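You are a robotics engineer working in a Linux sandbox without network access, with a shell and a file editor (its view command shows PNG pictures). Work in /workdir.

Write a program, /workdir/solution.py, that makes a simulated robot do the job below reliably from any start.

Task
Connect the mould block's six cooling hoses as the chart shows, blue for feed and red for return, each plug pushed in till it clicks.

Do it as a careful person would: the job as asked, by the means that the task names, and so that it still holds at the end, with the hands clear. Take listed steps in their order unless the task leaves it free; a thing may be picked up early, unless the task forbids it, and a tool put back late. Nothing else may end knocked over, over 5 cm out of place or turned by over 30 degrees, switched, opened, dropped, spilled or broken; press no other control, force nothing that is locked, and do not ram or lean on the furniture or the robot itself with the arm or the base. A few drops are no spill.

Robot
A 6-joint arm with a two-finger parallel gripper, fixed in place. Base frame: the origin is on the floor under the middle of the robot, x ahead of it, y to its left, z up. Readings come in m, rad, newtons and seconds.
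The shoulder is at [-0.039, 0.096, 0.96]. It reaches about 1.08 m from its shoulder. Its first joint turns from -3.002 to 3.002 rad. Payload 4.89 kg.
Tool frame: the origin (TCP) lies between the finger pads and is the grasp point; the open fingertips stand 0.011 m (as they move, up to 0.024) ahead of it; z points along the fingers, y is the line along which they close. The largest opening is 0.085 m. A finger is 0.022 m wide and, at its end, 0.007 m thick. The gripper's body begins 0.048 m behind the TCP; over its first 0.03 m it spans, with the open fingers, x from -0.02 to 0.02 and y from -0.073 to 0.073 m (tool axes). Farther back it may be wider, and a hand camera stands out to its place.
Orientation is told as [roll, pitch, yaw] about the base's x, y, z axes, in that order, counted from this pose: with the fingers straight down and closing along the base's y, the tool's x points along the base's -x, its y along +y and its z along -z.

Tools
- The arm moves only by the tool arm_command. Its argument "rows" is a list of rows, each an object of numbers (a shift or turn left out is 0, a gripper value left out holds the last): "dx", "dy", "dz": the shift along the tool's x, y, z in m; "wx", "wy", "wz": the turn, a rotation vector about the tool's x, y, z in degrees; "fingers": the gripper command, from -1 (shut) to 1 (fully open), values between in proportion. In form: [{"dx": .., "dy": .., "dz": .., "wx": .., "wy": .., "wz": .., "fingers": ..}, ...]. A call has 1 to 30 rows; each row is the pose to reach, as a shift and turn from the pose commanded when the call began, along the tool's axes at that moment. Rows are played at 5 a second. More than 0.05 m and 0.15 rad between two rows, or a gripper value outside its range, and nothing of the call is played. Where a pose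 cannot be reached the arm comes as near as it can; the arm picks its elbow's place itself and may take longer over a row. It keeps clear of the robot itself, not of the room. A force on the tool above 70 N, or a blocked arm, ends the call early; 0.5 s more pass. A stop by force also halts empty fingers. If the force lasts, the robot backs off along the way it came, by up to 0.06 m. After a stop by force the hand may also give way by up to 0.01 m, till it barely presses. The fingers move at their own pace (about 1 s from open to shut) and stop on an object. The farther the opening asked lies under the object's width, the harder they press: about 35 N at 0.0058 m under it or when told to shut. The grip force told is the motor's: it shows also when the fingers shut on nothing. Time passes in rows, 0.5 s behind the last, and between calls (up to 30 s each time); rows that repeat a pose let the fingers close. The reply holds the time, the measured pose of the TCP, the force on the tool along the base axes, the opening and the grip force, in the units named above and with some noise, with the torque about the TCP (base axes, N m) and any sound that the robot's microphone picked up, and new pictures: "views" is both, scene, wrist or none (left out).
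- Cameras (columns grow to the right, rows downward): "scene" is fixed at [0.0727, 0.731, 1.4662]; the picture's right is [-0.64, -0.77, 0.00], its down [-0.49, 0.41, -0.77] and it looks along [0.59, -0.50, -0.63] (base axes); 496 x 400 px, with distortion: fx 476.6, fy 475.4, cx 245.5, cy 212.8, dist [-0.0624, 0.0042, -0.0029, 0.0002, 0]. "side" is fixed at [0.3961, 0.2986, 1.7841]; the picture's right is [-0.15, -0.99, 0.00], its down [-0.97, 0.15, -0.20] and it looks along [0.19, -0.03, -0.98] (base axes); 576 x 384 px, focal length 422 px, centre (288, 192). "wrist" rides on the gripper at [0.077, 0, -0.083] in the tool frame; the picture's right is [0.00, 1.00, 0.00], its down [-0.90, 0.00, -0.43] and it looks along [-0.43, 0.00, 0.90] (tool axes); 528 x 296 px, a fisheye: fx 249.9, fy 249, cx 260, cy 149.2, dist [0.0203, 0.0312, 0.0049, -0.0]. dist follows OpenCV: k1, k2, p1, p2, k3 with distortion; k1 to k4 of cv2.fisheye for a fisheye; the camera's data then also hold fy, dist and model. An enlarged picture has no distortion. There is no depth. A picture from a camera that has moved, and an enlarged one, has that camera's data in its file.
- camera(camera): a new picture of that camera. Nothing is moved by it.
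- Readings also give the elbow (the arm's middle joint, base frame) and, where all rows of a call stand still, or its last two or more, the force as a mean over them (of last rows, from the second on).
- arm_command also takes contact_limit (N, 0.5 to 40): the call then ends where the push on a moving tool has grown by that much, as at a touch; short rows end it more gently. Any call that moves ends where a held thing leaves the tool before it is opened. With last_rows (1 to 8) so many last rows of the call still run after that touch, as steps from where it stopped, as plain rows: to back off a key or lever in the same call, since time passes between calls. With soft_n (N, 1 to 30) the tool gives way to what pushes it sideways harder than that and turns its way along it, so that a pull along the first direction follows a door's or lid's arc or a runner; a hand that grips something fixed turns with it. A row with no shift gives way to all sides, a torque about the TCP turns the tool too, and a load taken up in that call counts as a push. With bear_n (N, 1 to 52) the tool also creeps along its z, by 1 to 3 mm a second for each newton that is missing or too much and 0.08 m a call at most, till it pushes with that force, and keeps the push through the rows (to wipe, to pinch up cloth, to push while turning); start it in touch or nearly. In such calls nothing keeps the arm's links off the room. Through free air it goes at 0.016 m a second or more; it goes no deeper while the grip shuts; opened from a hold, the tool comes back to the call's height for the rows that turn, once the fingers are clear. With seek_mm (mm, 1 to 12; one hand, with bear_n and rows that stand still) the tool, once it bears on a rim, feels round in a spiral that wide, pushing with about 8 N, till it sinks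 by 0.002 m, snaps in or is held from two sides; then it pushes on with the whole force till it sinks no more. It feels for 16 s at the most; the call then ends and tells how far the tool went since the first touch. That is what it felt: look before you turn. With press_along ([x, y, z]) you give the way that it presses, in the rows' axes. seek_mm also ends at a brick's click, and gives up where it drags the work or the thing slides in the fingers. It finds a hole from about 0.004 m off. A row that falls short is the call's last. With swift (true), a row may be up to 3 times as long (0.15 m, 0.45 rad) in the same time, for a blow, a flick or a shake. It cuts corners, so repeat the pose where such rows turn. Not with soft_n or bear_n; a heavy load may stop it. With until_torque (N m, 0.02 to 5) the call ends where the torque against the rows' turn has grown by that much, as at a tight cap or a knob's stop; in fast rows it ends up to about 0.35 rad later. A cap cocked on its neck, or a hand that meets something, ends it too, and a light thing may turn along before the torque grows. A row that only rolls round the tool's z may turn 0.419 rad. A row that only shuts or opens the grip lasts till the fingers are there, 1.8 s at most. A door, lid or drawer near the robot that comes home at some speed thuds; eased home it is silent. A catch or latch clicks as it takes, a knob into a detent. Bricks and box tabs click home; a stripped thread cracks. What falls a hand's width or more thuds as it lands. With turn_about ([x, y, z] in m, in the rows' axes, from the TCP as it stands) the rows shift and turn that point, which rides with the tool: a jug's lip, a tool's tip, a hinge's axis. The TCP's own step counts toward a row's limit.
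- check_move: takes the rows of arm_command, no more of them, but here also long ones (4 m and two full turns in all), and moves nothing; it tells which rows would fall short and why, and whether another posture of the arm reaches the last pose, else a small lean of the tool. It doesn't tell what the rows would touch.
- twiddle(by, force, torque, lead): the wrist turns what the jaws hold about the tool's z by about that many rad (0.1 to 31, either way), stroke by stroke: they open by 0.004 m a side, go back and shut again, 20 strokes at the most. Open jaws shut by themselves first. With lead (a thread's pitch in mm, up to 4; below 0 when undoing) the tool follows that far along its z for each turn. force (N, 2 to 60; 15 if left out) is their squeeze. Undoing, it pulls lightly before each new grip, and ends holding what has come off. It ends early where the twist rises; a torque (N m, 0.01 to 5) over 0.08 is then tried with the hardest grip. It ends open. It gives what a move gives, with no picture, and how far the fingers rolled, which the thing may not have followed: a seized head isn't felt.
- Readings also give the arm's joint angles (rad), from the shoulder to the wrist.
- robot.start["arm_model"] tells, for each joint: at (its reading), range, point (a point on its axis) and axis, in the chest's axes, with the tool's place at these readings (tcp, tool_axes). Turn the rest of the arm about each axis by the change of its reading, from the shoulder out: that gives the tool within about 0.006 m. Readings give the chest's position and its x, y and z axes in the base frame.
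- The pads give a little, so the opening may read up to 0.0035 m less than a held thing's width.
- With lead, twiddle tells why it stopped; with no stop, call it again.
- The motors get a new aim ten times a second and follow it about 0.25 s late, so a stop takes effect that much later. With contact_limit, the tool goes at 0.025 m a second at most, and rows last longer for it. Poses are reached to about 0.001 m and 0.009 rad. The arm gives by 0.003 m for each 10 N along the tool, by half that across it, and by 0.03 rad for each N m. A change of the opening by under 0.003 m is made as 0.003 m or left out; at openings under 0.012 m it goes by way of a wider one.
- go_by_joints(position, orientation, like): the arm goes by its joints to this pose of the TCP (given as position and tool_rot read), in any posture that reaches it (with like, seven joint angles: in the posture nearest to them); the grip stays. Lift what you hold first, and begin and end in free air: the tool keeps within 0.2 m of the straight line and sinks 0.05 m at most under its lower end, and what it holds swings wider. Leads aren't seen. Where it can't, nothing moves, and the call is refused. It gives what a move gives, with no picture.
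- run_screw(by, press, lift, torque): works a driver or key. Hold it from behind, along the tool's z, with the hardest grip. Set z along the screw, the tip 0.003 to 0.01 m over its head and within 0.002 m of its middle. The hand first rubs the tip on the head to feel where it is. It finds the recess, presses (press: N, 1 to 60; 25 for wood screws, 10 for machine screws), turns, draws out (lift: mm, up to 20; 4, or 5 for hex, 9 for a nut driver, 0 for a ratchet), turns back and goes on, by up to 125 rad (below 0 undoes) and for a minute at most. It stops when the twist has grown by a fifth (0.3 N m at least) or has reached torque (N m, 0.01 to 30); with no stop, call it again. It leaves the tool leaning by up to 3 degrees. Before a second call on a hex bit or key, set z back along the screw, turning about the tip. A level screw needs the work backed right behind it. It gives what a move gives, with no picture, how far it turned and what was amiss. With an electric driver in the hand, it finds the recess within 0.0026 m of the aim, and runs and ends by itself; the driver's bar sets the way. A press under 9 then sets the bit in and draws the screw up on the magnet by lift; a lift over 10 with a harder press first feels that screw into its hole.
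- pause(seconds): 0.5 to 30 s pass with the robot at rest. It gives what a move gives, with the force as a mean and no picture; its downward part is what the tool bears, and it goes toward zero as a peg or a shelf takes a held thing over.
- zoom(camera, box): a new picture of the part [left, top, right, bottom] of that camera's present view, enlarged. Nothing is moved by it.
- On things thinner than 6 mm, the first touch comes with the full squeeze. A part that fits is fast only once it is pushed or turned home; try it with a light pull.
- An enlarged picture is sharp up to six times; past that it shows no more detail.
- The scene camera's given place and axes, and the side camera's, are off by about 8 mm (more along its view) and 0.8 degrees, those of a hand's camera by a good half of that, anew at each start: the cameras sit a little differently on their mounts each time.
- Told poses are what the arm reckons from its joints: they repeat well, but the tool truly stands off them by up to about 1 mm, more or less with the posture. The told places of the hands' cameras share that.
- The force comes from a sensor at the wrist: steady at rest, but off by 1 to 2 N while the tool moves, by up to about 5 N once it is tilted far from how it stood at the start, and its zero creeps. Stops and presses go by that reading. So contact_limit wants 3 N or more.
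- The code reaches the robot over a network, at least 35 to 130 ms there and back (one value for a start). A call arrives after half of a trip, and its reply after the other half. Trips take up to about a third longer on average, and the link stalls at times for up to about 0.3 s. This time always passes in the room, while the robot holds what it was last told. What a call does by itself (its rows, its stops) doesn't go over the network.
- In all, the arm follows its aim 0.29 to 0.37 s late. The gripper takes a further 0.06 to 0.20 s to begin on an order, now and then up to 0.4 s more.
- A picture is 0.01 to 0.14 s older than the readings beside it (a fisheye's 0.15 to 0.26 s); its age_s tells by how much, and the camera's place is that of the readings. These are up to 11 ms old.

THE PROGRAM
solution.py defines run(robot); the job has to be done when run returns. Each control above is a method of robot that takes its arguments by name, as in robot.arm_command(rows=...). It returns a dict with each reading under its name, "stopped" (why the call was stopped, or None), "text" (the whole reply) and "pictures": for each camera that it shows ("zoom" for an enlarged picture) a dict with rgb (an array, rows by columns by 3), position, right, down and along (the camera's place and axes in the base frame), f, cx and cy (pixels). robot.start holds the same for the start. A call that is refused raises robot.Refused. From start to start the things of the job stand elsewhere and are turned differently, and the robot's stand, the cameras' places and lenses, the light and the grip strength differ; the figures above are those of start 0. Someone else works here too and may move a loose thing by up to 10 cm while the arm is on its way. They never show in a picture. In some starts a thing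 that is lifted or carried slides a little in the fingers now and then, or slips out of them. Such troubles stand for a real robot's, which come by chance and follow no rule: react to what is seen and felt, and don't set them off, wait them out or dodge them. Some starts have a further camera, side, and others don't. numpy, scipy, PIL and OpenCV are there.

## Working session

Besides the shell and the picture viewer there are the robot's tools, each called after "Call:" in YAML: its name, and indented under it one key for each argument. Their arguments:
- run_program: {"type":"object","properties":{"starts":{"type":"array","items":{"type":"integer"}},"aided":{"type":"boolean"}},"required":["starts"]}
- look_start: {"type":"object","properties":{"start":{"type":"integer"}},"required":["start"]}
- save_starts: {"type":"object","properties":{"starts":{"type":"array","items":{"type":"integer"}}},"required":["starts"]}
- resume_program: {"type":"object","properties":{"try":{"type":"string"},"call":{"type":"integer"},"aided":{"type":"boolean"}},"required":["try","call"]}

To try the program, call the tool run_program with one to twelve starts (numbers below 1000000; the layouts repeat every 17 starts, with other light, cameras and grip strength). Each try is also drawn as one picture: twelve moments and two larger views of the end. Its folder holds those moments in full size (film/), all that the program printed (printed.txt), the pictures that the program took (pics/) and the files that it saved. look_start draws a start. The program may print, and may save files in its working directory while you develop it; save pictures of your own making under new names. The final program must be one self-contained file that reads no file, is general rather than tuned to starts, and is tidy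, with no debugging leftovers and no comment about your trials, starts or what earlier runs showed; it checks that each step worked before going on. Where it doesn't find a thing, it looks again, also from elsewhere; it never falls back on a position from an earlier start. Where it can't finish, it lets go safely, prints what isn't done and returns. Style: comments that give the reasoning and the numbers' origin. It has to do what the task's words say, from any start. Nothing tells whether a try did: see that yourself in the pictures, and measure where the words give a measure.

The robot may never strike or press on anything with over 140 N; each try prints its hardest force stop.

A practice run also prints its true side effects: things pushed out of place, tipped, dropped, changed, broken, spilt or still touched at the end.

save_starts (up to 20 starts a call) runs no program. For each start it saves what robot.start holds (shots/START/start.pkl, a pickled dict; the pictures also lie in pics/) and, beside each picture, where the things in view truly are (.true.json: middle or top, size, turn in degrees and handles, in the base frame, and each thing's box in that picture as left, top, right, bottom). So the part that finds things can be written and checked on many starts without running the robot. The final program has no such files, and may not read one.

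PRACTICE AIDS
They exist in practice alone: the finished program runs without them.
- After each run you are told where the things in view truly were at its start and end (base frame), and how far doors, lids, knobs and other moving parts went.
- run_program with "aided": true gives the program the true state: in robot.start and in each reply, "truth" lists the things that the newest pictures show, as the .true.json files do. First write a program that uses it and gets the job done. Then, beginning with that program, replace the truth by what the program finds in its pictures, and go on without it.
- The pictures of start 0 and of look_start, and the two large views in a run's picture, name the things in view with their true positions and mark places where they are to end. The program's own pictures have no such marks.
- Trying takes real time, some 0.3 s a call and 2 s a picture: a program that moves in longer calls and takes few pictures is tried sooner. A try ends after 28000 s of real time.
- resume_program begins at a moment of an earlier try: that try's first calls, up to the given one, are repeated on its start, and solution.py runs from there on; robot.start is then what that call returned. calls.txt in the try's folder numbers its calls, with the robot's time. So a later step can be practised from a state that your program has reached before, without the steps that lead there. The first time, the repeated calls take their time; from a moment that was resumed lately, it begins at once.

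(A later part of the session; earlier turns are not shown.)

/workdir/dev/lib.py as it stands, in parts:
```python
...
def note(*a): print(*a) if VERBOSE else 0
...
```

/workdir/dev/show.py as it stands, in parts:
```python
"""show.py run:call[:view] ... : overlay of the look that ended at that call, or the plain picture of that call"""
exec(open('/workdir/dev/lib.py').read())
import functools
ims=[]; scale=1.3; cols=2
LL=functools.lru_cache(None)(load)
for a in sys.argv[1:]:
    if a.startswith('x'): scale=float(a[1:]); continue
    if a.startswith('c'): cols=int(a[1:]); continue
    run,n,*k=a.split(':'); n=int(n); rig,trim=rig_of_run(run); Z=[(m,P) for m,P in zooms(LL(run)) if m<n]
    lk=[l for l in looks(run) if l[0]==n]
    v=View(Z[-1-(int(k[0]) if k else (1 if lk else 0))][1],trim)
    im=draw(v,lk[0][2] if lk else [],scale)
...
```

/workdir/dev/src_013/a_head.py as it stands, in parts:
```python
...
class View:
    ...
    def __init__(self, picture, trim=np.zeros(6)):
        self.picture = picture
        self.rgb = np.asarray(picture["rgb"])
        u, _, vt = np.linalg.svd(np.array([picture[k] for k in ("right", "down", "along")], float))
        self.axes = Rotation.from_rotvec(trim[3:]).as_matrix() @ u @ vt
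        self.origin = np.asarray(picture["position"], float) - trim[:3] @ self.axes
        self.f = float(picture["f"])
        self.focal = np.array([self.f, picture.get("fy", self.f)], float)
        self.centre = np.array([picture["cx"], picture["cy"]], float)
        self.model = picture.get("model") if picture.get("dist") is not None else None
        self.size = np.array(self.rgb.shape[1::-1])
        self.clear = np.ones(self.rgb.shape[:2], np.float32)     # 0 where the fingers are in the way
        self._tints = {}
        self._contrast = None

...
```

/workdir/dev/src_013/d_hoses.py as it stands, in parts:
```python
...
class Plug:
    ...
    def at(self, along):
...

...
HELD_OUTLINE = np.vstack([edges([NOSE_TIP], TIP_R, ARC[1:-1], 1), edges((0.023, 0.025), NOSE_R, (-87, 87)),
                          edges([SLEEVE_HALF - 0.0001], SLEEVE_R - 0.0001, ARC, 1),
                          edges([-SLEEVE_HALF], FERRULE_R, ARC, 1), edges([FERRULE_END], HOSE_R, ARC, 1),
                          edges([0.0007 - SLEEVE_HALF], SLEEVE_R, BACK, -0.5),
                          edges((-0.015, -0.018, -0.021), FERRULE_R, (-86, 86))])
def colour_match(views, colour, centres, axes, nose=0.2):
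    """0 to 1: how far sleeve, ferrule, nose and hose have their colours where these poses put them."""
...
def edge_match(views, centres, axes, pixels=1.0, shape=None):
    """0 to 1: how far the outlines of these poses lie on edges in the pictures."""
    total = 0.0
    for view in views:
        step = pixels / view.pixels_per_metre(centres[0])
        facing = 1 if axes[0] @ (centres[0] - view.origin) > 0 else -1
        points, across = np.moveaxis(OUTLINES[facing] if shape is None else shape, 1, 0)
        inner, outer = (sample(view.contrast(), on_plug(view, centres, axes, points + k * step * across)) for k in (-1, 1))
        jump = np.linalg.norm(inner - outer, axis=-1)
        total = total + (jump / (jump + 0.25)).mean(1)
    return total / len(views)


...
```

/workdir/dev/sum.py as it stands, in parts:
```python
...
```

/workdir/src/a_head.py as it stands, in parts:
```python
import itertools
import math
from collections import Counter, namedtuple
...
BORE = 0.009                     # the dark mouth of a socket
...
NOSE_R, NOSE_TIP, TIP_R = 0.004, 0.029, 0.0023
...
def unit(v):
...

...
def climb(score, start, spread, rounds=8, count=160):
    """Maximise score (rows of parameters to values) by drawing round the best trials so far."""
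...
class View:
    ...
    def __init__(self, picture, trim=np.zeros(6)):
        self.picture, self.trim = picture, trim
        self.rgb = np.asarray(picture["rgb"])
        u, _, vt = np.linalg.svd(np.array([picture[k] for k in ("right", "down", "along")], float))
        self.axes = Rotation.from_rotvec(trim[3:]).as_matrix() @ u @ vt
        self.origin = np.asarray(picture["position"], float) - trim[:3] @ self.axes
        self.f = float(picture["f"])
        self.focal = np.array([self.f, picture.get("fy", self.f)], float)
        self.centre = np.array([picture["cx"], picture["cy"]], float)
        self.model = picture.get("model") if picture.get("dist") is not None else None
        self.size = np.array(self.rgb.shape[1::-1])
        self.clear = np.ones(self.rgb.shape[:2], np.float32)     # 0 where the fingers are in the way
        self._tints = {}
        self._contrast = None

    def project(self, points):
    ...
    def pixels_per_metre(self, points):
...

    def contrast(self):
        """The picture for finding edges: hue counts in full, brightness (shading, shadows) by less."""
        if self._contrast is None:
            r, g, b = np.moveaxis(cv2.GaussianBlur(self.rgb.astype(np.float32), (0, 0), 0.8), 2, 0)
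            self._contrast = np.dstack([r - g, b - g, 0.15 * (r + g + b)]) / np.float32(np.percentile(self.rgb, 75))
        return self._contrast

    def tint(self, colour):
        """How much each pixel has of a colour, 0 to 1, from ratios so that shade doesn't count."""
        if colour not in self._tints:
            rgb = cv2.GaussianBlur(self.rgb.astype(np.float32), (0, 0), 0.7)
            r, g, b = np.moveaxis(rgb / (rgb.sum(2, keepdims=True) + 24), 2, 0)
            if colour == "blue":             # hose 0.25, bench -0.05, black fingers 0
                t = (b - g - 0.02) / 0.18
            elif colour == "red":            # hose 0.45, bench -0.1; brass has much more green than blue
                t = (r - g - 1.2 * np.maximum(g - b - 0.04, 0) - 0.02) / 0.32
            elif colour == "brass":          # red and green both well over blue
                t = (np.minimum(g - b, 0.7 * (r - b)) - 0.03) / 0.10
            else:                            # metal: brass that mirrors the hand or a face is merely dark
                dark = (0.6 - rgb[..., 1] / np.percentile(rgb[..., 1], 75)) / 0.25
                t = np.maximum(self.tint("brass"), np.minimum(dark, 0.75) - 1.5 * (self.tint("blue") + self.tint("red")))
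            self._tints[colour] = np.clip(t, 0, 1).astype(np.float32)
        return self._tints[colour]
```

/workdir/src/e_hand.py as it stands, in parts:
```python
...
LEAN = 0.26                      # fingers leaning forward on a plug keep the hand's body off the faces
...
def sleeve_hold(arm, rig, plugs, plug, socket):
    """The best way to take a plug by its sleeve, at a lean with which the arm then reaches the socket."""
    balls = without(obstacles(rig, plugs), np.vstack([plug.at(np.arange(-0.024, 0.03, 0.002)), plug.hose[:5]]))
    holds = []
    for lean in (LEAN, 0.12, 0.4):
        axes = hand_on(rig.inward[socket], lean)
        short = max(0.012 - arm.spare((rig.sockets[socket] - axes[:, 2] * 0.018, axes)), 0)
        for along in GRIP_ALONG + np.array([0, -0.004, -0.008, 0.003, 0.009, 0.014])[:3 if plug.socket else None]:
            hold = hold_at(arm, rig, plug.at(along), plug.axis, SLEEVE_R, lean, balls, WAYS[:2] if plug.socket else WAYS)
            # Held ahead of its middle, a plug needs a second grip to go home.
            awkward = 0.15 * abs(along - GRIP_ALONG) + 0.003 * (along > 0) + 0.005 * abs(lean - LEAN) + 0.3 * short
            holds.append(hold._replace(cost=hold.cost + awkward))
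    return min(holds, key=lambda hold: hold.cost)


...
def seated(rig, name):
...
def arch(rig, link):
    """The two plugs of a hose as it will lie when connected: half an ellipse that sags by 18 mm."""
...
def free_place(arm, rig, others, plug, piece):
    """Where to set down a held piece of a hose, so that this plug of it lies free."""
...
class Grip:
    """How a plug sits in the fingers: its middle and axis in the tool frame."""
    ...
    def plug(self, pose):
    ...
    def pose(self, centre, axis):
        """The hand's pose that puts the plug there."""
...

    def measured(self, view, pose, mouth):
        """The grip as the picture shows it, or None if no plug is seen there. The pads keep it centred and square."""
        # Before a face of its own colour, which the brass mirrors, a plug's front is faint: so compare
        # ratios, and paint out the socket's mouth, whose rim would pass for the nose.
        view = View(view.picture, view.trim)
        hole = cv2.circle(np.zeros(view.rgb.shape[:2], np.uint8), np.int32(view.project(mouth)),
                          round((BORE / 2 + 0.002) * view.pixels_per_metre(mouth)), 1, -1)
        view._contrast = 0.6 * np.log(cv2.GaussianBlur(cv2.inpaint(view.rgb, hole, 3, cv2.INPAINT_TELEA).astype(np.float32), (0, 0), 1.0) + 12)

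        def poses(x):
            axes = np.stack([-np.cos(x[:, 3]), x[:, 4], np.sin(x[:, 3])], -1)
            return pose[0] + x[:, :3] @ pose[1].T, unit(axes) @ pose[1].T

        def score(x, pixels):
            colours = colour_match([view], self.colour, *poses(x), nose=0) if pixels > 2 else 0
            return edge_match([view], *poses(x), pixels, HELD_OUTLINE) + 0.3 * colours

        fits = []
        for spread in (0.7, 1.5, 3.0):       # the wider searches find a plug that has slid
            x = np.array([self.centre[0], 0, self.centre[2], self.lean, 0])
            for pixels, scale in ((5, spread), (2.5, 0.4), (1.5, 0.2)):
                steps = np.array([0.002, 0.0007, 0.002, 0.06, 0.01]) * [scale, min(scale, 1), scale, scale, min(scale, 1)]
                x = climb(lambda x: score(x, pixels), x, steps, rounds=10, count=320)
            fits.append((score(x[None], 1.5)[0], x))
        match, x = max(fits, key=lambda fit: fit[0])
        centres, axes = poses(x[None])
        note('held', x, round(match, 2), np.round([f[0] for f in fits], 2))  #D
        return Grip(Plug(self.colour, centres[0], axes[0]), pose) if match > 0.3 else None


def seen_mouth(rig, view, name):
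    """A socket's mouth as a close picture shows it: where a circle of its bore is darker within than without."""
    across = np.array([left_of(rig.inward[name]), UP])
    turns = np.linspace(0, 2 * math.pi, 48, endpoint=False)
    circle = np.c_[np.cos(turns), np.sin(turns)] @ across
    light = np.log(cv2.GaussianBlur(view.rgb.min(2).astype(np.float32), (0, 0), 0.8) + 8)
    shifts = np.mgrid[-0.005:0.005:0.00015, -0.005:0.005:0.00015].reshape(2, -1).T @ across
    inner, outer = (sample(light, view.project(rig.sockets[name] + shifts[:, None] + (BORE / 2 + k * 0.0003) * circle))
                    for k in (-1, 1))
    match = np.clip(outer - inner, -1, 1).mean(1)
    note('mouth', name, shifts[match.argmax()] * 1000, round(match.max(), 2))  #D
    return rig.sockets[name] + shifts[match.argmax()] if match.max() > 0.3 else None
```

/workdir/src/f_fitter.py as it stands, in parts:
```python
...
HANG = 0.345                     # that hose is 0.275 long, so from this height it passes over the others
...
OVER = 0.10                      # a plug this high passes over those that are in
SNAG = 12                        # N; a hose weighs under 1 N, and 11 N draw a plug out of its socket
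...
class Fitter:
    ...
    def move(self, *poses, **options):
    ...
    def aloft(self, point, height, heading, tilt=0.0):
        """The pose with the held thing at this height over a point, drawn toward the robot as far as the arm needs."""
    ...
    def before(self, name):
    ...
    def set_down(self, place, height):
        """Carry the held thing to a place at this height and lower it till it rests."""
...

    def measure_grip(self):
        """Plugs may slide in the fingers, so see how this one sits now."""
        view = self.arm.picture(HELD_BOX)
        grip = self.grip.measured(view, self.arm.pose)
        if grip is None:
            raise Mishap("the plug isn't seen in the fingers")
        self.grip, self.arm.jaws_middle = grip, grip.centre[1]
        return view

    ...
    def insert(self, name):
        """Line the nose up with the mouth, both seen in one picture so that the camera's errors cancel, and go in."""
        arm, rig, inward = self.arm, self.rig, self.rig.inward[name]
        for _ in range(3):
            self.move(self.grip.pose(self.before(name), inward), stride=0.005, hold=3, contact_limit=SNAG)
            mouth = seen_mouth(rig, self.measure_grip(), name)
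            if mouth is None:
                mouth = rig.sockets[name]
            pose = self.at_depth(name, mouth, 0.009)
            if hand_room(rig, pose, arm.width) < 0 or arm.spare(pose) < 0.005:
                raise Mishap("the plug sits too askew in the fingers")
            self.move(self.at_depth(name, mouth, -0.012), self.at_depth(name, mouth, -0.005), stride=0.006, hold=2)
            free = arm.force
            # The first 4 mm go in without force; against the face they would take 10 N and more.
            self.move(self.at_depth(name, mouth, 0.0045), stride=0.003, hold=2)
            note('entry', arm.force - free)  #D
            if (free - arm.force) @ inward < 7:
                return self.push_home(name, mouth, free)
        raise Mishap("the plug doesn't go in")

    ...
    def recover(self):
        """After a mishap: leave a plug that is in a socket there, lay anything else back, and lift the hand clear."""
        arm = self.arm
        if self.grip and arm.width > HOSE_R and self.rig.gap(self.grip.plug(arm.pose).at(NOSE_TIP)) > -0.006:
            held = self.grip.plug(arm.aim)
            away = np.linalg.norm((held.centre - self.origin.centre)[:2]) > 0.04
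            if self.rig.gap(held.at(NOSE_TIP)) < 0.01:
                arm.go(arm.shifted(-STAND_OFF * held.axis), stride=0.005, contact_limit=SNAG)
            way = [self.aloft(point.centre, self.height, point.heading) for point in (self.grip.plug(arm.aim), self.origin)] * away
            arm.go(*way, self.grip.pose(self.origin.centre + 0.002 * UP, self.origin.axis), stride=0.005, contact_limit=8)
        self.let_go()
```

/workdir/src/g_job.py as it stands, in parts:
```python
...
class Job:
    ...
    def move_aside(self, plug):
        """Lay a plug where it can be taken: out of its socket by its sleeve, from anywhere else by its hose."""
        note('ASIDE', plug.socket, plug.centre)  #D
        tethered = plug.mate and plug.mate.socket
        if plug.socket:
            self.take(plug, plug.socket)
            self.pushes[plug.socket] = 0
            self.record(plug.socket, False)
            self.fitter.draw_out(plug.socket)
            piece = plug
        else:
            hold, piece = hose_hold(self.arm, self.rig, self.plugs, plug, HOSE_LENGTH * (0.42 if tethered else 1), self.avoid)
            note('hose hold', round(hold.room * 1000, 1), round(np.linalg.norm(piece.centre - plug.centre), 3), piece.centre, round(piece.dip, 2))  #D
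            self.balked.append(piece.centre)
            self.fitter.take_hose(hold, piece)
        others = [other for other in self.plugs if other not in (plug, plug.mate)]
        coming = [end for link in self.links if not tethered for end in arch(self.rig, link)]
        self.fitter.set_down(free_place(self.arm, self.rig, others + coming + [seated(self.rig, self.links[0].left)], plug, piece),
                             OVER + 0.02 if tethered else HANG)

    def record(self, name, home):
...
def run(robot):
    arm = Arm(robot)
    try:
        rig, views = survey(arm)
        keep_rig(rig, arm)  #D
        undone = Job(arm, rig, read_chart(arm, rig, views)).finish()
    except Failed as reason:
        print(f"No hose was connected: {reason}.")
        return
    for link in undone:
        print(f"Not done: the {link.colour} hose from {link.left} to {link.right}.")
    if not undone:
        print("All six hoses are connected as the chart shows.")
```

View /workdir/view/g.png

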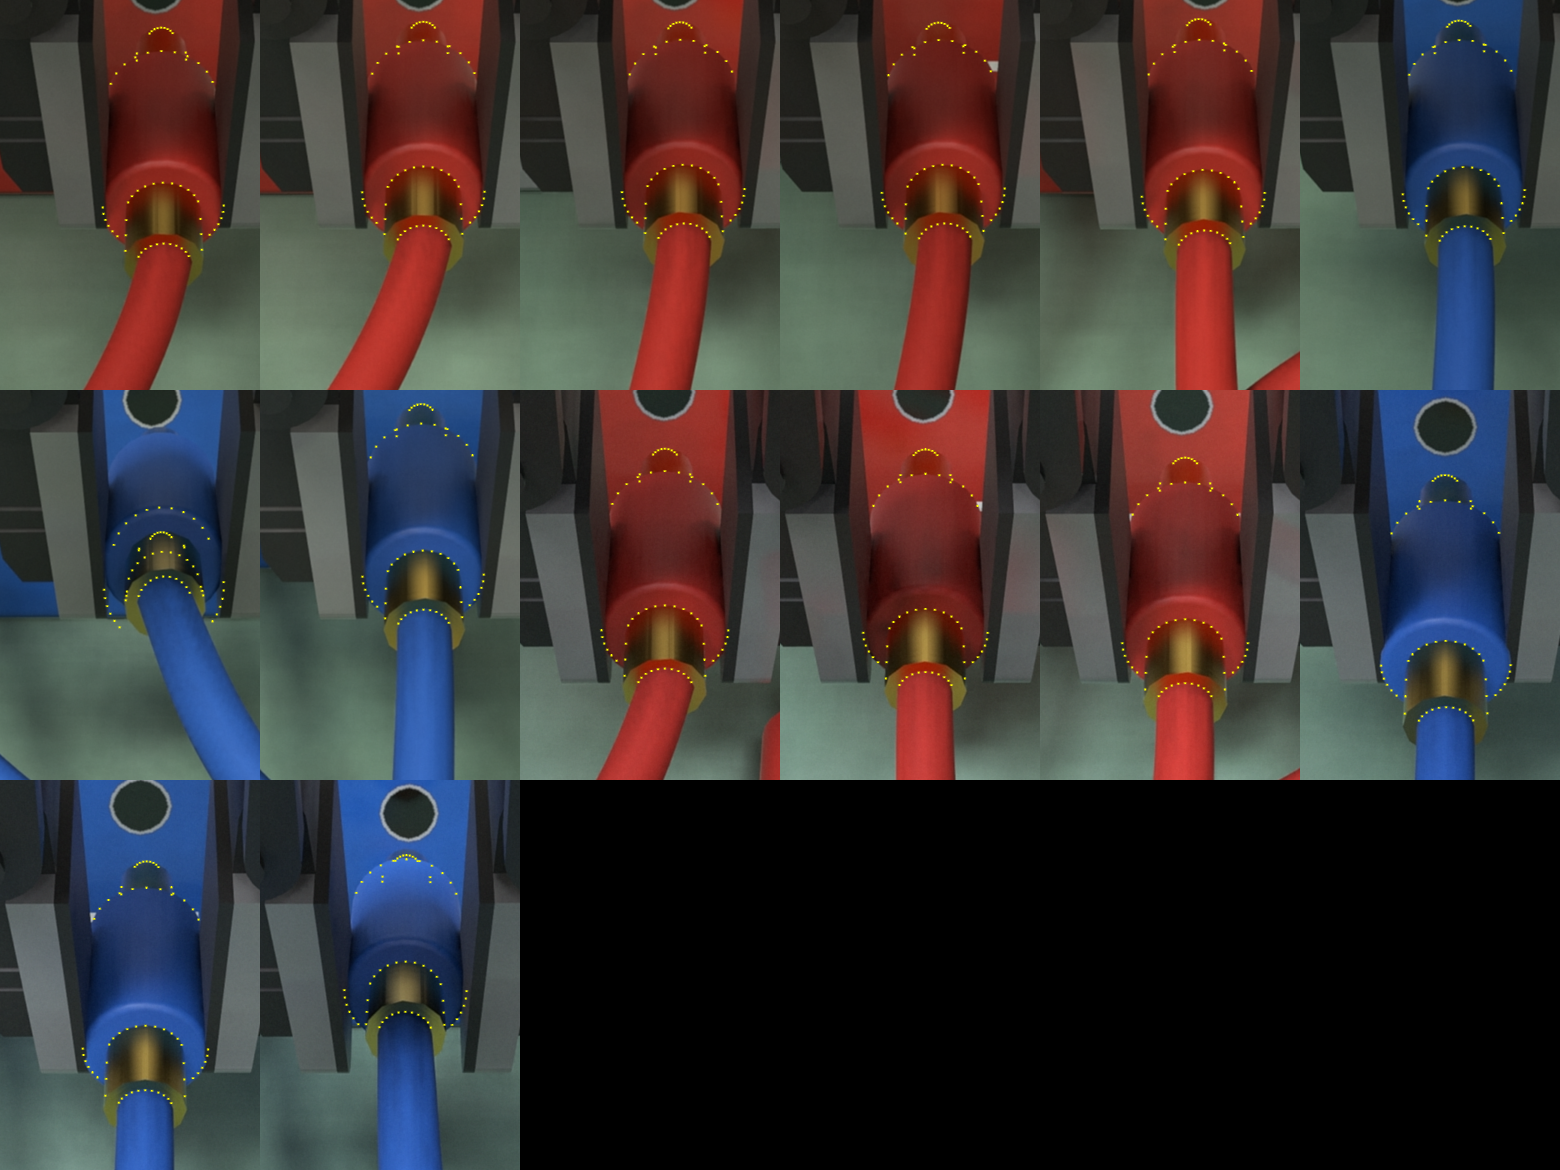

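```bash
cd /workdir && python3 - <<'EOF'
p='/workdir/src/e_hand.py'; s=open(p).read()
a=s.index("    def measured(self, view, pose, mouth):"); b=s.index("def seen_mouth")
s=s[:a]+'''    def measured(self, view, pose, mouth):
        """The grip as the picture shows it, or None if no plug is seen there. The pads keep it centred and square."""
        # Before a face of its own colour, which the brass mirrors, a plug's front is faint: so compare
        # ratios, and paint out the socket's mouth, whose rim would pass for the nose.
        hole = cv2.circle(np.zeros(view.rgb.shape[:2], np.uint8), np.int32(view.project(mouth)),
                          round((BORE / 2 + 0.002) * view.pixels_per_metre(mouth)), 1, -1)
        painted = cv2.inpaint(view.rgb, hole, 3, cv2.INPAINT_TELEA).astype(np.float32)
        view.contrast = 0.6 * np.log(cv2.GaussianBlur(painted, (0, 0), 1.0) + 12)

        def poses(x):
            axes = np.stack([-np.cos(x[:, 3]), x[:, 4], np.sin(x[:, 3])], -1)
            return pose[0] + x[:, :3] @ pose[1].T, unit(axes) @ pose[1].T

        def score(x, pixels):                # beyond a lean of 0.45 the sleeve hides the nose
            return (edge_match([view], *poses(x), pixels, HELD_OUTLINE) - np.maximum(x[:, 3] - 0.45, 0)
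                    + 0.04 * pixels * colour_match([view], self.colour, *poses(x), nose=0))

        fits = []
        for spread in (0.5, 1.0, 2.0, 3.0):  # the wider searches find a plug that has slid
            x = np.array([self.centre[0], 0, self.centre[2], self.lean, 0])
            for pixels, scale in ((5, spread), (2.5, 0.4), (1.5, 0.2)):
                steps = np.array([0.002, 0.0007, 0.002, 0.06, 0.01]) * [scale, min(scale, 1), scale, scale, min(scale, 1)]
                x = climb(lambda x: score(x, pixels), x, steps, rounds=10, count=320)
            fits.append((score(x[None], 1.5)[0], x))
        match, x = max(fits, key=lambda fit: fit[0])
        centres, axes = poses(x[None])
        note('held', x, round(match, 2), np.round([f[0] for f in fits], 2))  #D
        return Grip(Plug(self.colour, centres[0], axes[0]), pose) if match > 0.33 else None


'''+s[b:]
open(p,'w').write(s)
p='/workdir/src/a_head.py'; s=open(p).read()
s=s.replace("        self.picture, self.trim = picture, trim\n","        self.picture = picture\n")
s=s.replace("        self._contrast = None\n","")
a=s.index("    def contrast(self):"); b=s.index("    def tint(self")
s=s[:a]+'''    @functools.cached_property
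    def contrast(self):
        """The picture for finding edges: hue counts in full, brightness (shading, shadows) by less."""
        r, g, b = np.moveaxis(cv2.GaussianBlur(self.rgb.astype(np.float32), (0, 0), 0.8), 2, 0)
        return np.dstack([r - g, b - g, 0.15 * (r + g + b)]) / np.float32(np.percentile(self.rgb, 75))

'''+s[b:]
s=s.replace("import itertools\n","import functools\nimport itertools\n")
open(p,'w').write(s)
p='/workdir/src/d_hoses.py'; s=open(p).read()
s=s.replace("view.contrast()","view.contrast")
open(p,'w').write(s)
EOF
grep -n "contrast()" -r src dev/*.py; python3 dev/t_held.py 018_start2 018_start0 018_start10 018_start7 | cut -c1-200
```

```text
018_start2 37 D prior [-0.0035  0.      0.0181] 0.27 new [-0.0046  0.0003  0.0207] 0.237 old 0.235 tip diff [ 0.  0. -0.] 0.56 entry  0.15 -0.03  0.45
018_start2 62 6 prior [-0.0034  0.0002  0.02  ] 0.26 new [-0.0045 -0.0001  0.0215] 0.217 old 0.155 tip diff [ 1.3 -0.3 -3.5] 0.53 entry -6.33 -0.37  0.54
018_start2 87 6 prior [-0.0031 -0.0005  0.019 ] 0.27 new [-0.0048  0.      0.0197] 0.254 old 0.207 tip diff [ 0.8 -0.2 -2.6] 0.52 entry -0.9  -0.26  0.4 
018_start2 115 E prior [-0.0033 -0.0006  0.0185] 0.27 new [-0.0053  0.0001  0.0191] 0.153 old 0.148 tip diff [-0.1  0.1 -0.1] 0.55 entry -0.11 -0.22  0.05
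018_start2 157 4 prior [-0.0033  0.0007  0.0186] 0.27 new [-0.0052  0.0003  0.0196] 0.259 old 0.199 tip diff [ 1.4 -0.6 -3.5] 0.52 entry -8.71  0.53  1.39
018_start2 161 4 prior [-0.0048  0.0008  0.018 ] 0.2 new [-0.005  -0.0001  0.0195] 0.261 old 0.258 tip diff [-0.3  0.1  0.1] 0.49 entry  0.16 -0.19 -0.23
018_start2 223 5 prior [-0.0025 -0.0015  0.0178] 0.27 new [-0.0047 -0.      0.0196] 0.231 old 0.177 tip diff [ 0.5  1.1 -2.6] 0.52 entry -1.79  0.36  1.27
018_start2 248 F prior [-0.0035  0.0008  0.0188] 0.41 new [-0.0057 -0.0002  0.0193] 0.393 old 0.398 tip diff [ 0.2 -0.2  0.1] 0.49 entry -0.5   0.28 -0.4 
018_start2 281 1 prior [-0.0037  0.      0.0182] 0.27 new [-0.0057 -0.0001  0.0202] 0.242 old 0.242 tip diff [ 0.   0.1 -0. ] 0.54 entry -0.17 -0.08 -0.03
018_start2 306 B prior [-0.0024 -0.0008  0.0181] 0.26 new [-0.0043 -0.0002  0.0195] 0.249 old 0.25 tip diff [ 0.1 -0.  -0.1] 0.58 entry -1.34 -0.38 -1.21
018_start2 334 C prior [-0.004   0.0007  0.0188] 0.26 new [-0.0066 -0.0001  0.0213] 0.238 old 0.242 tip diff [ 0.8 -0.1 -0.4] 0.57 entry 0.1  0.09 0.01
018_start2 359 2 prior [-0.0054  0.0012  0.0194] 0.4 new [-0.0067 -0.0002  0.0215] 0.45 old 0.408 tip diff [-0.7 -0.8 -1.8] 0.4 entry -0.27  0.34  0.04
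018_start2 387 3 prior [-0.0055 -0.0002  0.0184] 0.26 new [-0.0064 -0.0001  0.0202] 0.236 old 0.234 tip diff [-0.1 -0.1  0. ] 0.52 entry  0.3  -0.08  0.08
018_start2 412 A prior [-0.0055 -0.0001  0.0175] 0.4 new [-0.0071  0.      0.0192] 0.41 old 0.409 tip diff [ 0.1 -0.  -0. ] 0.46 entry -0.11  0.01 -0.1 
018_start0 38 D prior [-0.0046 -0.0002  0.0182] 0.26 new [-0.006   0.0007  0.0193] 0.236 old 0.236 tip diff [ 0.1 -0.  -0.2] 0.6 entry -0.56 -0.24  0.05
018_start0 64 6 prior [-0.0064  0.0005  0.0154] 0.26 new [-0.0063  0.0009  0.0164] 0.257 old 0.253 tip diff [-0.6  0.   0.3] 0.51 entry -0.54 -0.2   0.05
018_start0 92 4 prior [-0.0065  0.0011  0.0164] 0.26 new [-0.0073  0.0006  0.0185] 0.241 old 0.236 tip diff [-0.7 -0.1  0.4] 0.53 entry -0.68  0.03 -0.1 
018_start0 117 E prior [-0.0108 -0.      0.0163] 0.26 new [-0.0122  0.0012  0.0175] 0.246 old 0.245 tip diff [-0.1  0.   0. ] 0.54 entry  0.66 -0.69  0.08
018_start0 145 F prior [-0.011   0.0009  0.0204] 0.26 new [-0.012   0.0009  0.0203] -0.026 old -0.049 tip diff [ 0.   0.  -0.7] 0.56 entry -0.18  0.95  0.17
018_start0 221 5 prior [-0.0035  0.0007  0.0161] 0.26 new [-0.0054  0.0007  0.0181] 0.245 old 0.242 tip diff [-0.1  0.1  0. ] 0.53 entry  0.02  0.33 -0.73
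018_start0 255 1 prior [ 0.0009 -0.0001  0.0161] 0.27 new [-0.0005  0.0008  0.0165] 0.262 old 0.256 tip diff [-0.4  0.2  0.2] 0.57 entry -3.75 -0.02  2.28
018_start0 278 B prior [-0.0011 -0.001   0.0157] 0.26 new [-0.0018  0.0008  0.0169] 0.262 old 0.261 tip diff [-0.1  0.   0.1] 0.59 entry -1.82  0.91  1.39
018_start0 304 2 prior [-0.0025  0.0013  0.017 ] 0.26 new [-0.004   0.001   0.0194] 0.244 old 0.242 tip diff [-0.2 -0.1  0.1] 0.54 entry  0.14 -0.13 -0.13
018_start0 329 C prior [-0.0039  0.0012  0.0152] 0.26 new [-0.0051  0.0012  0.0177] 0.257 old 0.258 tip diff [ 0.2 -0.  -0.2] 0.57 entry -0.44 -0.02  0.41
018_start0 357 A prior [-0.003   0.0016  0.0172] 0.25 new [-0.0046  0.0009  0.0196] 0.236 old 0.237 tip diff [ 0.2  0.  -0.1] 0.6 entry  0.03 -0.8  -0.18
018_start0 382 3 prior [-0.0117 -0.0004  0.0192] 0.4 new [-0.0119  0.0009  0.0206] 0.414 old 0.372 tip diff [-4.9  0.   1. ] 0.47 entry  0.34  0.8  -0.67
018_start10 37 6 prior [-0.0028  0.002   0.0183] 0.26 new [-0.0038  0.0003  0.0195] 0.239 old 0.236 tip diff [-0.4  0.4  0.2] 0.51 entry -0.74 -0.09 -0.73
018_start10 62 D prior [-0.0019  0.0015  0.0177] 0.26 new [-0.0045  0.0004  0.0204] 0.242 old 0.243 tip diff [ 0.1  0.1 -0.1] 0.56 entry -0.67  0.2   0.  
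018_start10 89 E prior [-0.0029  0.0013  0.0189] 0.26 new [-0.0046  0.0002  0.0203] 0.234 old 0.239 tip diff [ 0.7  0.1 -0.5] 0.56 entry -0.2   0.14 -0.05
018_start10 114 4 prior [-0.005   0.0004  0.0173] 0.26 new [-0.0061  0.0003  0.019 ] 0.258 old 0.261 tip diff [ 0.6  0.3 -0.3] 0.54 entry -0.16 -0.13  0.2 
018_start10 142 5 prior [-0.0042 -0.0009  0.0191] 0.26 new [-0.0055  0.0006  0.0207] 0.248 old 0.246 tip diff [ 0.1  0.5 -0.2] 0.53 entry 0.18 0.02 0.2 
018_start10 166 F prior [-0.0118 -0.0017  0.0223] 0.25 new [-0.0136  0.0002  0.023 ] 0.245 old 0.248 tip diff [ 0.3 -0.  -0.2] 0.54 entry -1.06 -1.23 -0.58
018_start10 199 B prior [-0.0062 -0.0012  0.0215] 0.26 new [-0.0064  0.      0.0226] 0.24 old 0.243 tip diff [ 0.5  0.1 -0.3] 0.58 entry -0.16  0.19  0.02
018_start10 223 1 prior [-0.0064 -0.0021  0.0185] 0.26 new [-0.0066  0.0006  0.0183] 0.243 old 0.243 tip diff [ 0.1  0.1 -0.1] 0.54 entry -0.2   0.57 -0.35
018_start10 251 2 prior [-0.0071 -0.0016  0.0207] 0.26 new [-0.0058  0.0003  0.02  ] 0.249 old 0.244 tip diff [-0.4  0.   0.1] 0.54 entry -0.11 -0.53  0.2 
018_start10 276 C prior [-0.0065  0.0008  0.0192] 0.26 new [-0.0062  0.0004  0.02  ] 0.238 old 0.238 tip diff [ 0.  -0.  -0.1] 0.58 entry -0.03 -0.17  0.12
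018_start10 304 3 prior [-0.0072 -0.0001  0.0214] 0.25 new [-0.007   0.0005  0.0222] 0.241 old 0.24 tip diff [ 0.2  0.1 -0.2] 0.54 entry -0.14  0.29 -0.09
018_start10 329 A prior [-0.0108 -0.0015  0.0246] 0.39 new [-0.01  -0.     0.024] 0.414 old 0.415 tip diff [ 0. -0.  0.] 0.52 entry -0.9   0.22 -0.22
018_start7 37 D prior [-0.003  -0.0005  0.0183] 0.26 new [-0.0048 -0.0006  0.0201] 0.214 old 0.215 tip diff [ 0.3  0.  -0.1] 0.58 entry -1.55 -1.01  0.63
018_start7 82 6 prior [-0.0074  0.0001  0.0201] 0.26 new [-0.0063 -0.0007  0.0214] 0.239 old 0.238 tip diff [-0.4  0.1  0.3] 0.53 entry -2.78  0.19  2.63
018_start7 109 4 prior [-0.0048 -0.0017  0.0178] 0.26 new [-0.0052 -0.0005  0.0195] 0.232 old 0.226 tip diff [-0.5 -0.   0.2] 0.52 entry -1.57 -1.66 -0.06
018_start7 134 E prior [-0.0087 -0.003   0.0172] 0.26 new [-0.0098 -0.0008  0.019 ] 0.243 old 0.242 tip diff [-0.  0.  0.] 0.54 entry -0.24  0.03 -0.09
018_start7 162 5 prior [-0.0052 -0.0004  0.0183] 0.26 new [-0.0052 -0.0003  0.0198] 0.229 old 0.227 tip diff [-0.2 -0.1  0.1] 0.53 entry -0.72 -0.01  0.52
018_start7 186 F prior [-0.0077 -0.0018  0.0146] 0.26 new [-0.0086 -0.0008  0.0168] 0.245 old 0.245 tip diff [ 0.1 -0.  -0.1] 0.54 entry -0.45  0.02  0.38
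018_start7 220 1 prior [0.     0.0017 0.0197] 0.4 new [-0.0002 -0.0006  0.0194] 0.391 old 0.387 tip diff [-0.5 -0.   0.1] 0.48 entry -2.99  1.45  0.71
018_start7 244 B prior [0.0133 0.0028 0.0178] 0.26 new [ 0.0132 -0.0006  0.0166] 0.266 old 0.267 tip diff [ 0.1 -0.  -0.1] 0.47 entry None
```

```bash
cd /workdir && cat runs/*/notes.txt | grep -o "w=[0-9.]* .*" | sed 's/w=[0-9.]* //; s/row [0-9]*/row N/; s/[0-9.]* N/X N/g' | cut -c1-140 | sort | uniq -c | sort -rn | head -20; ls runs/018_start0; ls shots | head -50
```

```text
     99  heard: snap
     65 stopped in rowX N: the force on the tool changed by as much as was asked; the commanded pose now lies on the row's line, as far along as the
      5  heard: thud
      1 stopped in rowX N: the force on the tool passed its limit at X N (the readings are from after the stop); the commanded pose is now the measu
calls.txt
film
film.png
log.pkl
looks.pkl
notes.txt
pics
printed.txt
rig.pkl
solution.py
0
1
10
11
12
13
14
15
16
2
3
4
5
6
7
8
9
```

```bash
cd /workdir && python3 - <<'EOF'
def sub(p,*pairs):
    p='/workdir/src/'+p; s=open(p).read()
    for a,b in pairs:
        assert s.count(a)==1,(p,a,s.count(a))
        s=s.replace(a,b)
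    open(p,'w').write(s)
sub('e_hand.py',
("for lean in (LEAN, 0.12, 0.4):","for lean in (LEAN, 0.12, 0.36):"),
("[0, -0.004, -0.008, 0.003, 0.009, 0.014]","[0, -0.004, -0.008, 0.003, 0.008]"),
("def measured(self, view, pose, mouth):","def measured(self, view, pose, mouth=None):"),
('''        hole = cv2.circle(np.zeros(view.rgb.shape[:2], np.uint8), np.int32(view.project(mouth)),
                          round((BORE / 2 + 0.002) * view.pixels_per_metre(mouth)), 1, -1)
''','''        hole = np.zeros(view.rgb.shape[:2], np.uint8)
        if mouth is not None:
            cv2.circle(hole, np.int32(view.project(mouth)), round((BORE / 2 + 0.002) * view.pixels_per_metre(mouth)), 1, -1)
'''))
sub('f_fitter.py',
("    def measure_grip(self):","    def measure_grip(self, mouth=None):"),
("self.grip.measured(view, self.arm.pose)","self.grip.measured(view, self.arm.pose, mouth)"),
('''        for _ in range(3):
            self.move(self.grip.pose(self.before(name), inward), stride=0.005, hold=3, contact_limit=SNAG)
            mouth = seen_mouth(rig, self.measure_grip(), name)
            if mouth is None:
''','''        for _ in range(4):
            self.move(self.grip.pose(self.before(name), inward), stride=0.005, hold=3, contact_limit=SNAG)
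            mouth = seen_mouth(rig, self.measure_grip(rig.sockets[name]), name)
            if self.grip.plug(arm.pose).at(NOSE_TIP)[2] > rig.sockets[name][2] + 0.003:
                continue                     # it has slid so that the nose covers the mouth
            if mouth is None:
'''),
("if (free - arm.force) @ inward < 7:","if (free - arm.force) @ inward < 6:"),
('''            away = np.linalg.norm((held.centre - self.origin.centre)[:2]) > 0.04
''',''),
('''            way = [self.aloft(point.centre, self.height, point.heading) for point in (self.grip.plug(arm.aim), self.origin)] * away
''','''            stops = (self.grip.plug(arm.aim), self.origin) if math.dist(held.centre[:2], self.origin.centre[:2]) > 0.04 else ()
            way = [self.aloft(stop.centre, self.height, stop.heading) for stop in stops]
'''))
sub('g_job.py',
('''        coming = [end for link in self.links if not tethered for end in arch(self.rig, link)]
        self.fitter.set_down(free_place(self.arm, self.rig, others + coming + [seated(self.rig, self.links[0].left)], plug, piece),
                             OVER + 0.02 if tethered else HANG)
''','''        others += [seated(self.rig, plug.mate.socket)] if tethered else [end for link in self.links for end in arch(self.rig, link)]
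        self.fitter.set_down(free_place(self.arm, self.rig, others, plug, piece), OVER + 0.02 if tethered else HANG)
'''),
('''        print(f"No hose was connected: {reason}.")''','''        print(f"Not done: the hoses aren't all connected, because {reason}.")'''))
EOF
python3 dev/build.py
```

```text
1552 lines
```

Call:
run_program:
  starts: [20,21,23,24,25,30]
  aided: true

```text
start 20: the program ran to its end; ended at 1020 s after 450 calls; force stops 0; side effects: none; picture: runs/019_start20/film.png
truly, at the start (base frame, m): blue hose middle [0.696, 0.544, 0.745]; blue hose plug middle [0.802, 0.533, 0.748], turned 70.0 degrees; blue hose plug middle [0.786, 0.486, 0.748], turned 70.0 degrees; blue hose middle [0.706, 0.423, 0.745]; blue hose plug middle [0.807, 0.391, 0.748], turned 59.0 degrees; blue hose plug middle [0.782, 0.348, 0.748], turned 59.0 degrees; blue hose middle [0.704, 0.32, 0.745]; blue hose plug middle [0.807, 0.292, 0.748], turned 61.0 degrees; blue hose plug middle [0.783, 0.248, 0.748], turned 61.0 degrees; red hose middle [0.623, 0.123, 0.745]; red hose plug middle [0.713, 0.182, 0.748], turned 111.0 degrees; red hose plug middle [0.726, 0.138, 0.748], turned 112.0 degrees; red hose middle [0.642, -0.018, 0.756]; red hose plug middle [0.694, 0.067, 0.75], turned -20.0 degrees; red hose plug middle [0.717, 0.047, 0.749], turned -55.0 degrees; red hose middle [0.707, -0.005, 0.745]
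truly, at the end (base frame, m): blue hose middle [0.741, 0.345, 0.782]; blue hose plug middle [0.847, 0.375, 0.788], turned 90.0 degrees; blue hose plug middle [0.842, 0.316, 0.788], turned 94.0 degrees; blue hose middle [0.755, 0.321, 0.777]; blue hose plug middle [0.847, 0.419, 0.788], turned 92.0 degrees; blue hose plug middle [0.848, 0.227, 0.788], turned 92.0 degrees; blue hose middle [0.754, 0.366, 0.774]; blue hose plug middle [0.847, 0.464, 0.788], turned 92.0 degrees; blue hose plug middle [0.845, 0.272, 0.788], turned 91.0 degrees; red hose middle [0.764, 0.061, 0.78]; red hose plug middle [0.851, 0.181, 0.788], turned 97.0 degrees; red hose plug middle [0.847, -0.054, 0.788], turned 88.0 degrees; red hose middle [0.748, 0.086, 0.784]; red hose plug middle [0.847, 0.035, 0.788], turned -90.0 degrees; red hose plug middle [0.854, 0.136, 0.788], turned -85.0 degrees; red hose middle [0.751, 0.052, 0.788]
All six hoses are connected as the chart shows.

start 21: the program ran to its end; ended at 886 s after 409 calls; force stops 0; side effects: none; picture: runs/019_start21/film.png
truly, at the start (base frame, m): blue hose middle [0.72, 0.589, 0.749]; blue hose plug middle [0.821, 0.587, 0.75], turned -83.0 degrees; blue hose plug middle [0.817, 0.559, 0.749], turned -115.0 degrees; blue hose middle [0.67, 0.446, 0.745]; blue hose plug middle [0.776, 0.451, 0.748], turned 79.0 degrees; blue hose plug middle [0.767, 0.396, 0.748], turned 76.0 degrees; blue hose middle [0.68, 0.348, 0.745]; blue hose plug middle [0.783, 0.322, 0.748], turned 62.0 degrees; blue hose plug middle [0.76, 0.277, 0.748], turned 62.0 degrees; red hose middle [0.675, 0.207, 0.745]; red hose plug middle [0.781, 0.216, 0.748], turned 81.0 degrees; red hose plug middle [0.773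, 0.166, 0.748], turned 81.0 degrees; red hose middle [0.683, 0.085, 0.745]; red hose plug middle [0.785, 0.116, 0.748], turned 93.0 degrees; red hose plug middle [0.787, 0.066, 0.748], turned 93.0 degrees; red hose middle [0.672, -0.002, 0.745]
truly, at the end (base frame, m): blue hose middle [0.743, 0.396, 0.786]; blue hose plug middle [0.847, 0.367, 0.788], turned -90.0 degrees; blue hose plug middle [0.847, 0.425, 0.788], turned -90.0 degrees; blue hose middle [0.754, 0.419, 0.776]; blue hose plug middle [0.847, 0.514, 0.788], turned 92.0 degrees; blue hose plug middle [0.847, 0.323, 0.788], turned 88.0 degrees; blue hose middle [0.754, 0.373, 0.779]; blue hose plug middle [0.847, 0.469, 0.788], turned 92.0 degrees; blue hose plug middle [0.847, 0.278, 0.788], turned 88.0 degrees; red hose middle [0.763, 0.114, 0.774]; red hose plug middle [0.846, 0.231, 0.788], turned 93.0 degrees; red hose plug middle [0.846, -0.004, 0.788], turned 87.0 degrees; red hose middle [0.745, 0.136, 0.777]; red hose plug middle [0.847, 0.187, 0.788], turned 91.0 degrees; red hose plug middle [0.847, 0.085, 0.788], turned 89.0 degrees; red hose middle [0.745, 0.091, 0.78]
All six hoses are connected as the chart shows.

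start 23: the program ran to its end; ended at 1321 s after 573 calls; force stops 0; side effects: none; picture: runs/019_start23/film.png
truly, at the start (base frame, m): blue hose middle [0.532, 0.628, 0.745]; blue hose plug middle [0.638, 0.624, 0.748], turned 74.0 degrees; blue hose plug middle [0.625, 0.576, 0.748], turned 74.0 degrees; blue hose middle [0.566, 0.462, 0.745]; blue hose plug middle [0.652, 0.525, 0.748], turned 113.0 degrees; blue hose plug middle [0.673, 0.477, 0.748], turned 111.0 degrees; blue hose middle [0.6, 0.398, 0.747]; blue hose plug middle [0.706, 0.402, 0.749], turned 79.0 degrees; blue hose plug middle [0.699, 0.36, 0.748], turned 83.0 degrees; red hose middle [0.543, 0.334, 0.745]; red hose plug middle [0.649, 0.33, 0.748], turned 74.0 degrees; red hose plug middle [0.635, 0.282, 0.748], turned 74.0 degrees; red hose middle [0.593, 0.176, 0.753]; red hose plug middle [0.69, 0.213, 0.749], turned 98.0 degrees; red hose plug middle [0.698, 0.182, 0.748], turned 105.0 degrees; red hose middle [0.529, 0.131, 0.747]
truly, at the end (base frame, m): blue hose middle [0.655, 0.472, 0.782]; blue hose plug middle [0.746, 0.57, 0.788], turned 92.0 degrees; blue hose plug middle [0.751, 0.381, 0.788], turned 93.0 degrees; blue hose middle [0.635, 0.503, 0.785]; blue hose plug middle [0.726, 0.476, 0.75], turned -85.0 degrees; blue hose plug middle [0.747, 0.525, 0.788], turned -90.0 degrees; blue hose middle [0.653, 0.517, 0.778]; blue hose plug middle [0.747, 0.615, 0.788], turned 91.0 degrees; blue hose plug middle [0.746, 0.426, 0.788], turned 93.0 degrees; red hose middle [0.668, 0.214, 0.774]; red hose plug middle [0.755, 0.334, 0.788], turned 98.0 degrees; red hose plug middle [0.747, 0.096, 0.788], turned 88.0 degrees; red hose middle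 [0.654, 0.197, 0.781]; red hose plug middle [0.765, 0.246, 0.788], turned 96.0 degrees; red hose plug middle [0.747, 0.14, 0.788], turned 90.0 degrees; red hose middle [0.652, 0.238, 0.778]
Not done: the blue hose from 3 to A.

start 24: the program ran to its end; ended at 1110 s after 449 calls; force stops 0; side effects: none; picture: runs/019_start24/film.png
truly, at the start (base frame, m): blue hose middle [0.608, 0.625, 0.745]; blue hose plug middle [0.714, 0.628, 0.748], turned 78.0 degrees; blue hose plug middle [0.704, 0.579, 0.748], turned 78.0 degrees; blue hose middle [0.656, 0.464, 0.745]; blue hose plug middle [0.746, 0.521, 0.748], turned 108.0 degrees; blue hose plug middle [0.763, 0.474, 0.748], turned 109.0 degrees; blue hose middle [0.673, 0.466, 0.752]; blue hose plug middle [0.736, 0.384, 0.749], turned 26.0 degrees; blue hose plug middle [0.717, 0.372, 0.749], turned 37.0 degrees; red hose middle [0.618, 0.274, 0.745]; red hose plug middle [0.71, 0.329, 0.748], turned 107.0 degrees; red hose plug middle [0.725, 0.281, 0.748], turned 108.0 degrees; red hose middle [0.653, 0.188, 0.745]; red hose plug middle [0.752, 0.228, 0.748], turned 98.0 degrees; red hose plug middle [0.759, 0.178, 0.748], turned 99.0 degrees; red hose middle [0.591, 0.102, 0.745]
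truly, at the end (base frame, m): blue hose middle [0.706, 0.519, 0.768]; blue hose plug middle [0.796, 0.615, 0.788], turned 92.0 degrees; blue hose plug middle [0.797, 0.424, 0.788], turned 88.0 degrees; blue hose middle [0.704, 0.474, 0.778]; blue hose plug middle [0.796, 0.57, 0.788], turned 92.0 degrees; blue hose plug middle [0.797, 0.379, 0.788], turned 88.0 degrees; blue hose middle [0.701, 0.513, 0.783]; blue hose plug middle [0.797, 0.468, 0.788], turned -82.0 degrees; blue hose plug middle [0.796, 0.525, 0.789], turned 100.0 degrees; red hose middle [0.713, 0.214, 0.775]; red hose plug middle [0.796, 0.332, 0.788], turned 93.0 degrees; red hose plug middle [0.797, 0.096, 0.788], turned 87.0 degrees; red hose middle [0.695, 0.236, 0.778]; red hose plug middle [0.797, 0.287, 0.788], turned 91.0 degrees; red hose plug middle [0.797, 0.186, 0.788], turned 89.0 degrees; red hose middle [0.695, 0.191, 0.781]
All six hoses are connected as the chart shows.

start 25: the program ran to its end; ended at 887 s after 385 calls; force stops 0; side effects: none; picture: runs/019_start25/film.png
truly, at the start (base frame, m): blue hose middle [0.634, 0.472, 0.754]; blue hose plug middle [0.734, 0.461, 0.749], turned -90.0 degrees; blue hose plug middle [0.719, 0.417, 0.749], turned -132.0 degrees; blue hose middle [0.681, 0.42, 0.745]; blue hose plug middle [0.783, 0.391, 0.748], turned 60.0 degrees; blue hose plug middle [0.759, 0.347, 0.748], turned 61.0 degrees; blue hose middle [0.634, 0.234, 0.745]; blue hose plug middle [0.73, 0.28, 0.748], turned 102.0 degrees; blue hose plug middle [0.74, 0.231, 0.748], turned 102.0 degrees; red hose middle [0.644, 0.142, 0.745]; red hose plug middle [0.742, 0.18, 0.748], turned 98.0 degrees; red hose plug middle [0.749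, 0.132, 0.748], turned 98.0 degrees; red hose middle [0.709, 0.07, 0.745]; red hose plug middle [0.815, 0.067, 0.748], turned 75.0 degrees; red hose plug middle [0.802, 0.019, 0.748], turned 75.0 degrees; red hose middle [0.574, -0.041, 0.745]
truly, at the end (base frame, m): blue hose middle [0.764, 0.364, 0.782]; blue hose plug middle [0.847, 0.464, 0.788], turned -87.0 degrees; blue hose plug middle [0.847, 0.273, 0.788], turned -93.0 degrees; blue hose middle [0.745, 0.346, 0.775]; blue hose plug middle [0.847, 0.375, 0.788], turned 90.0 degrees; blue hose plug middle [0.847, 0.317, 0.788], turned 90.0 degrees; blue hose middle [0.755, 0.328, 0.772]; blue hose plug middle [0.847, 0.419, 0.788], turned 92.0 degrees; blue hose plug middle [0.847, 0.228, 0.788], turned 88.0 degrees; red hose middle [0.763, 0.063, 0.776]; red hose plug middle [0.847, 0.181, 0.788], turned 93.0 degrees; red hose plug middle [0.847, -0.054, 0.788], turned 87.0 degrees; red hose middle [0.745, 0.086, 0.778]; red hose plug middle [0.847, 0.137, 0.788], turned 91.0 degrees; red hose plug middle [0.847, 0.035, 0.788], turned 89.0 degrees; red hose middle [0.745, 0.041, 0.781]
All six hoses are connected as the chart shows.

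start 30: the program ran to its end; ended at 29 s after 22 calls; force stops 0; side effects: none; picture: runs/019_start30/film.png
truly, at the start (base frame, m): blue hose middle [0.473, 0.462, 0.745]; blue hose plug middle [0.571, 0.504, 0.748], turned 100.0 degrees; blue hose plug middle [0.579, 0.455, 0.748], turned 100.0 degrees; blue hose middle [0.464, 0.33, 0.748]; blue hose plug middle [0.559, 0.379, 0.749], turned 104.0 degrees; blue hose plug middle [0.57, 0.334, 0.748], turned 106.0 degrees; blue hose middle [0.489, 0.317, 0.754]; blue hose plug middle [0.519, 0.218, 0.749], turned -156.0 degrees; blue hose plug middle [0.495, 0.218, 0.75], turned 171.0 degrees; red hose middle [0.534, 0.154, 0.745]; red hose plug middle [0.635, 0.185, 0.748], turned 94.0 degrees; red hose plug middle [0.638, 0.135, 0.748], turned 94.0 degrees; red hose middle [0.472, 0.068, 0.745]; red hose plug middle [0.577, 0.079, 0.748], turned 83.0 degrees; red hose plug middle [0.571, 0.029, 0.748], turned 82.0 degrees; red hose middle [0.479, -0.023, 0.745]
truly, at the end (base frame, m): blue hose middle [0.473, 0.462, 0.745]; blue hose plug middle [0.571, 0.504, 0.748], turned 100.0 degrees; blue hose plug middle [0.579, 0.455, 0.748], turned 100.0 degrees; blue hose middle [0.464, 0.33, 0.748]; blue hose plug middle [0.559, 0.379, 0.749], turned 104.0 degrees; blue hose plug middle [0.57, 0.334, 0.748], turned 106.0 degrees; blue hose middle [0.489, 0.317, 0.754]; blue hose plug middle [0.519, 0.218, 0.749], turned -156.0 degrees; blue hose plug middle [0.495, 0.218, 0.75], turned 171.0 degrees; red hose middle [0.534, 0.154, 0.745]; red hose plug middle [0.635, 0.185, 0.748], turned 94.0 degrees; red hose plug middle [0.638, 0.135, 0.748], turned 94.0 degrees; red hose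 middle [0.472, 0.068, 0.745]; red hose plug middle [0.577, 0.079, 0.748], turned 83.0 degrees; red hose plug middle [0.571, 0.029, 0.748], turned 82.0 degrees; red hose middle [0.479, -0.023, 0.745]
Not done: the hoses aren't all connected, because the chart couldn't be read.
```

```bash
cd /workdir && python3 dev/sum.py 019; cat runs/019_start30/notes.txt; python3 dev/show.py 019_start30:17 019_start30:19 019_start30:21 019_start30:23 x1.3 c2
```

```text
019_start20 D(-80) 6<-91,28> E(-65) ASIDE@75 4(70) E<76,34> 5(105) MISHAP@153[something is in the fingers' way] 5(100) ASIDE@160 5(105) PUSH@207:6/1.4 F<91,36> B(70) 1<74,28> C(110) 2<136,67> NOCLICK PUSH@370:2/5.0 A(50) 3<47,26> |  hoses are connected as the chart shows.
019_start21 D(-75) 6<-90,33> E(-80) MISHAP@85[stopped in row 30: the force on the to] E(-80) 4<-73,28> 5(110) F<106,48> 1(-80) B<-86,30> C(110) 2<129,56> NOCLICK PUSH@311:2/5.4 3(-55) NOCLICK PUSH@360:3/4.4 A<-55,28> |  hoses are connected as the chart shows.
019_start23 D(-65) 6<-87,21> 4(95) E<70,33> 5(105) ASIDE@128 5(105) F<92,25> 1(-80) B<-100,52> 2(-80) C<-80,34> A(50) MISHAP@319[stopped in row 28: the force on the to] A(50) MISHAP@336[stopped in row 27: the force on the to] A(45) MISHAP@353[stopped in row 28: the force on the to] A(50) MISHAP@370[stopped in row 26: the force on the to] A(50) MISHAP@387[stopped in row 26: the force on the to] PUSH@396:B/1.4 PUSH@421:1/1.3 A(50) MISHAP@455[stopped in row 27: the force on the to] A(50) MISHAP@472[stopped in row 26: the force on the to] PUSH@481:1/1.4 A(50) MISHAP@512[something is in the fingers' way] A(50) ASIDE@519 3(-50) | Not done: the blue hose from 3 to A.
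019_start24 D(-65) 6<-88,30> ASIDE@50 6<-110,217> 4(70) E<70,28> 5(105) F<103,43> 1(-55) B<-77,28> ASIDE@231 B<-116,209> C(60) ASIDE@275 2(-75) C<-88,37> A(55) ASIDE@349 3(-55) ASIDE@370 3(-55) A<-38,44> |  hoses are connected as the chart shows.
019_start25 D(-70) 6<-95,39> ASIDE@50 6<-104,225> E(-80) 4<-90,42> 5(110) F<108,45> 1(-80) B<-36,27> 2(-75) C<-65,26> DOUBT@304 3(-45) ASIDE@310 3(-45) A<-54,28> |  hoses are connected as the chart shows.
019_start30  | ted, because the chart couldn't be read.
[17] chart 0.7
[19] chart 0.7
[21] chart 0.7
[23] chart 0.7
```

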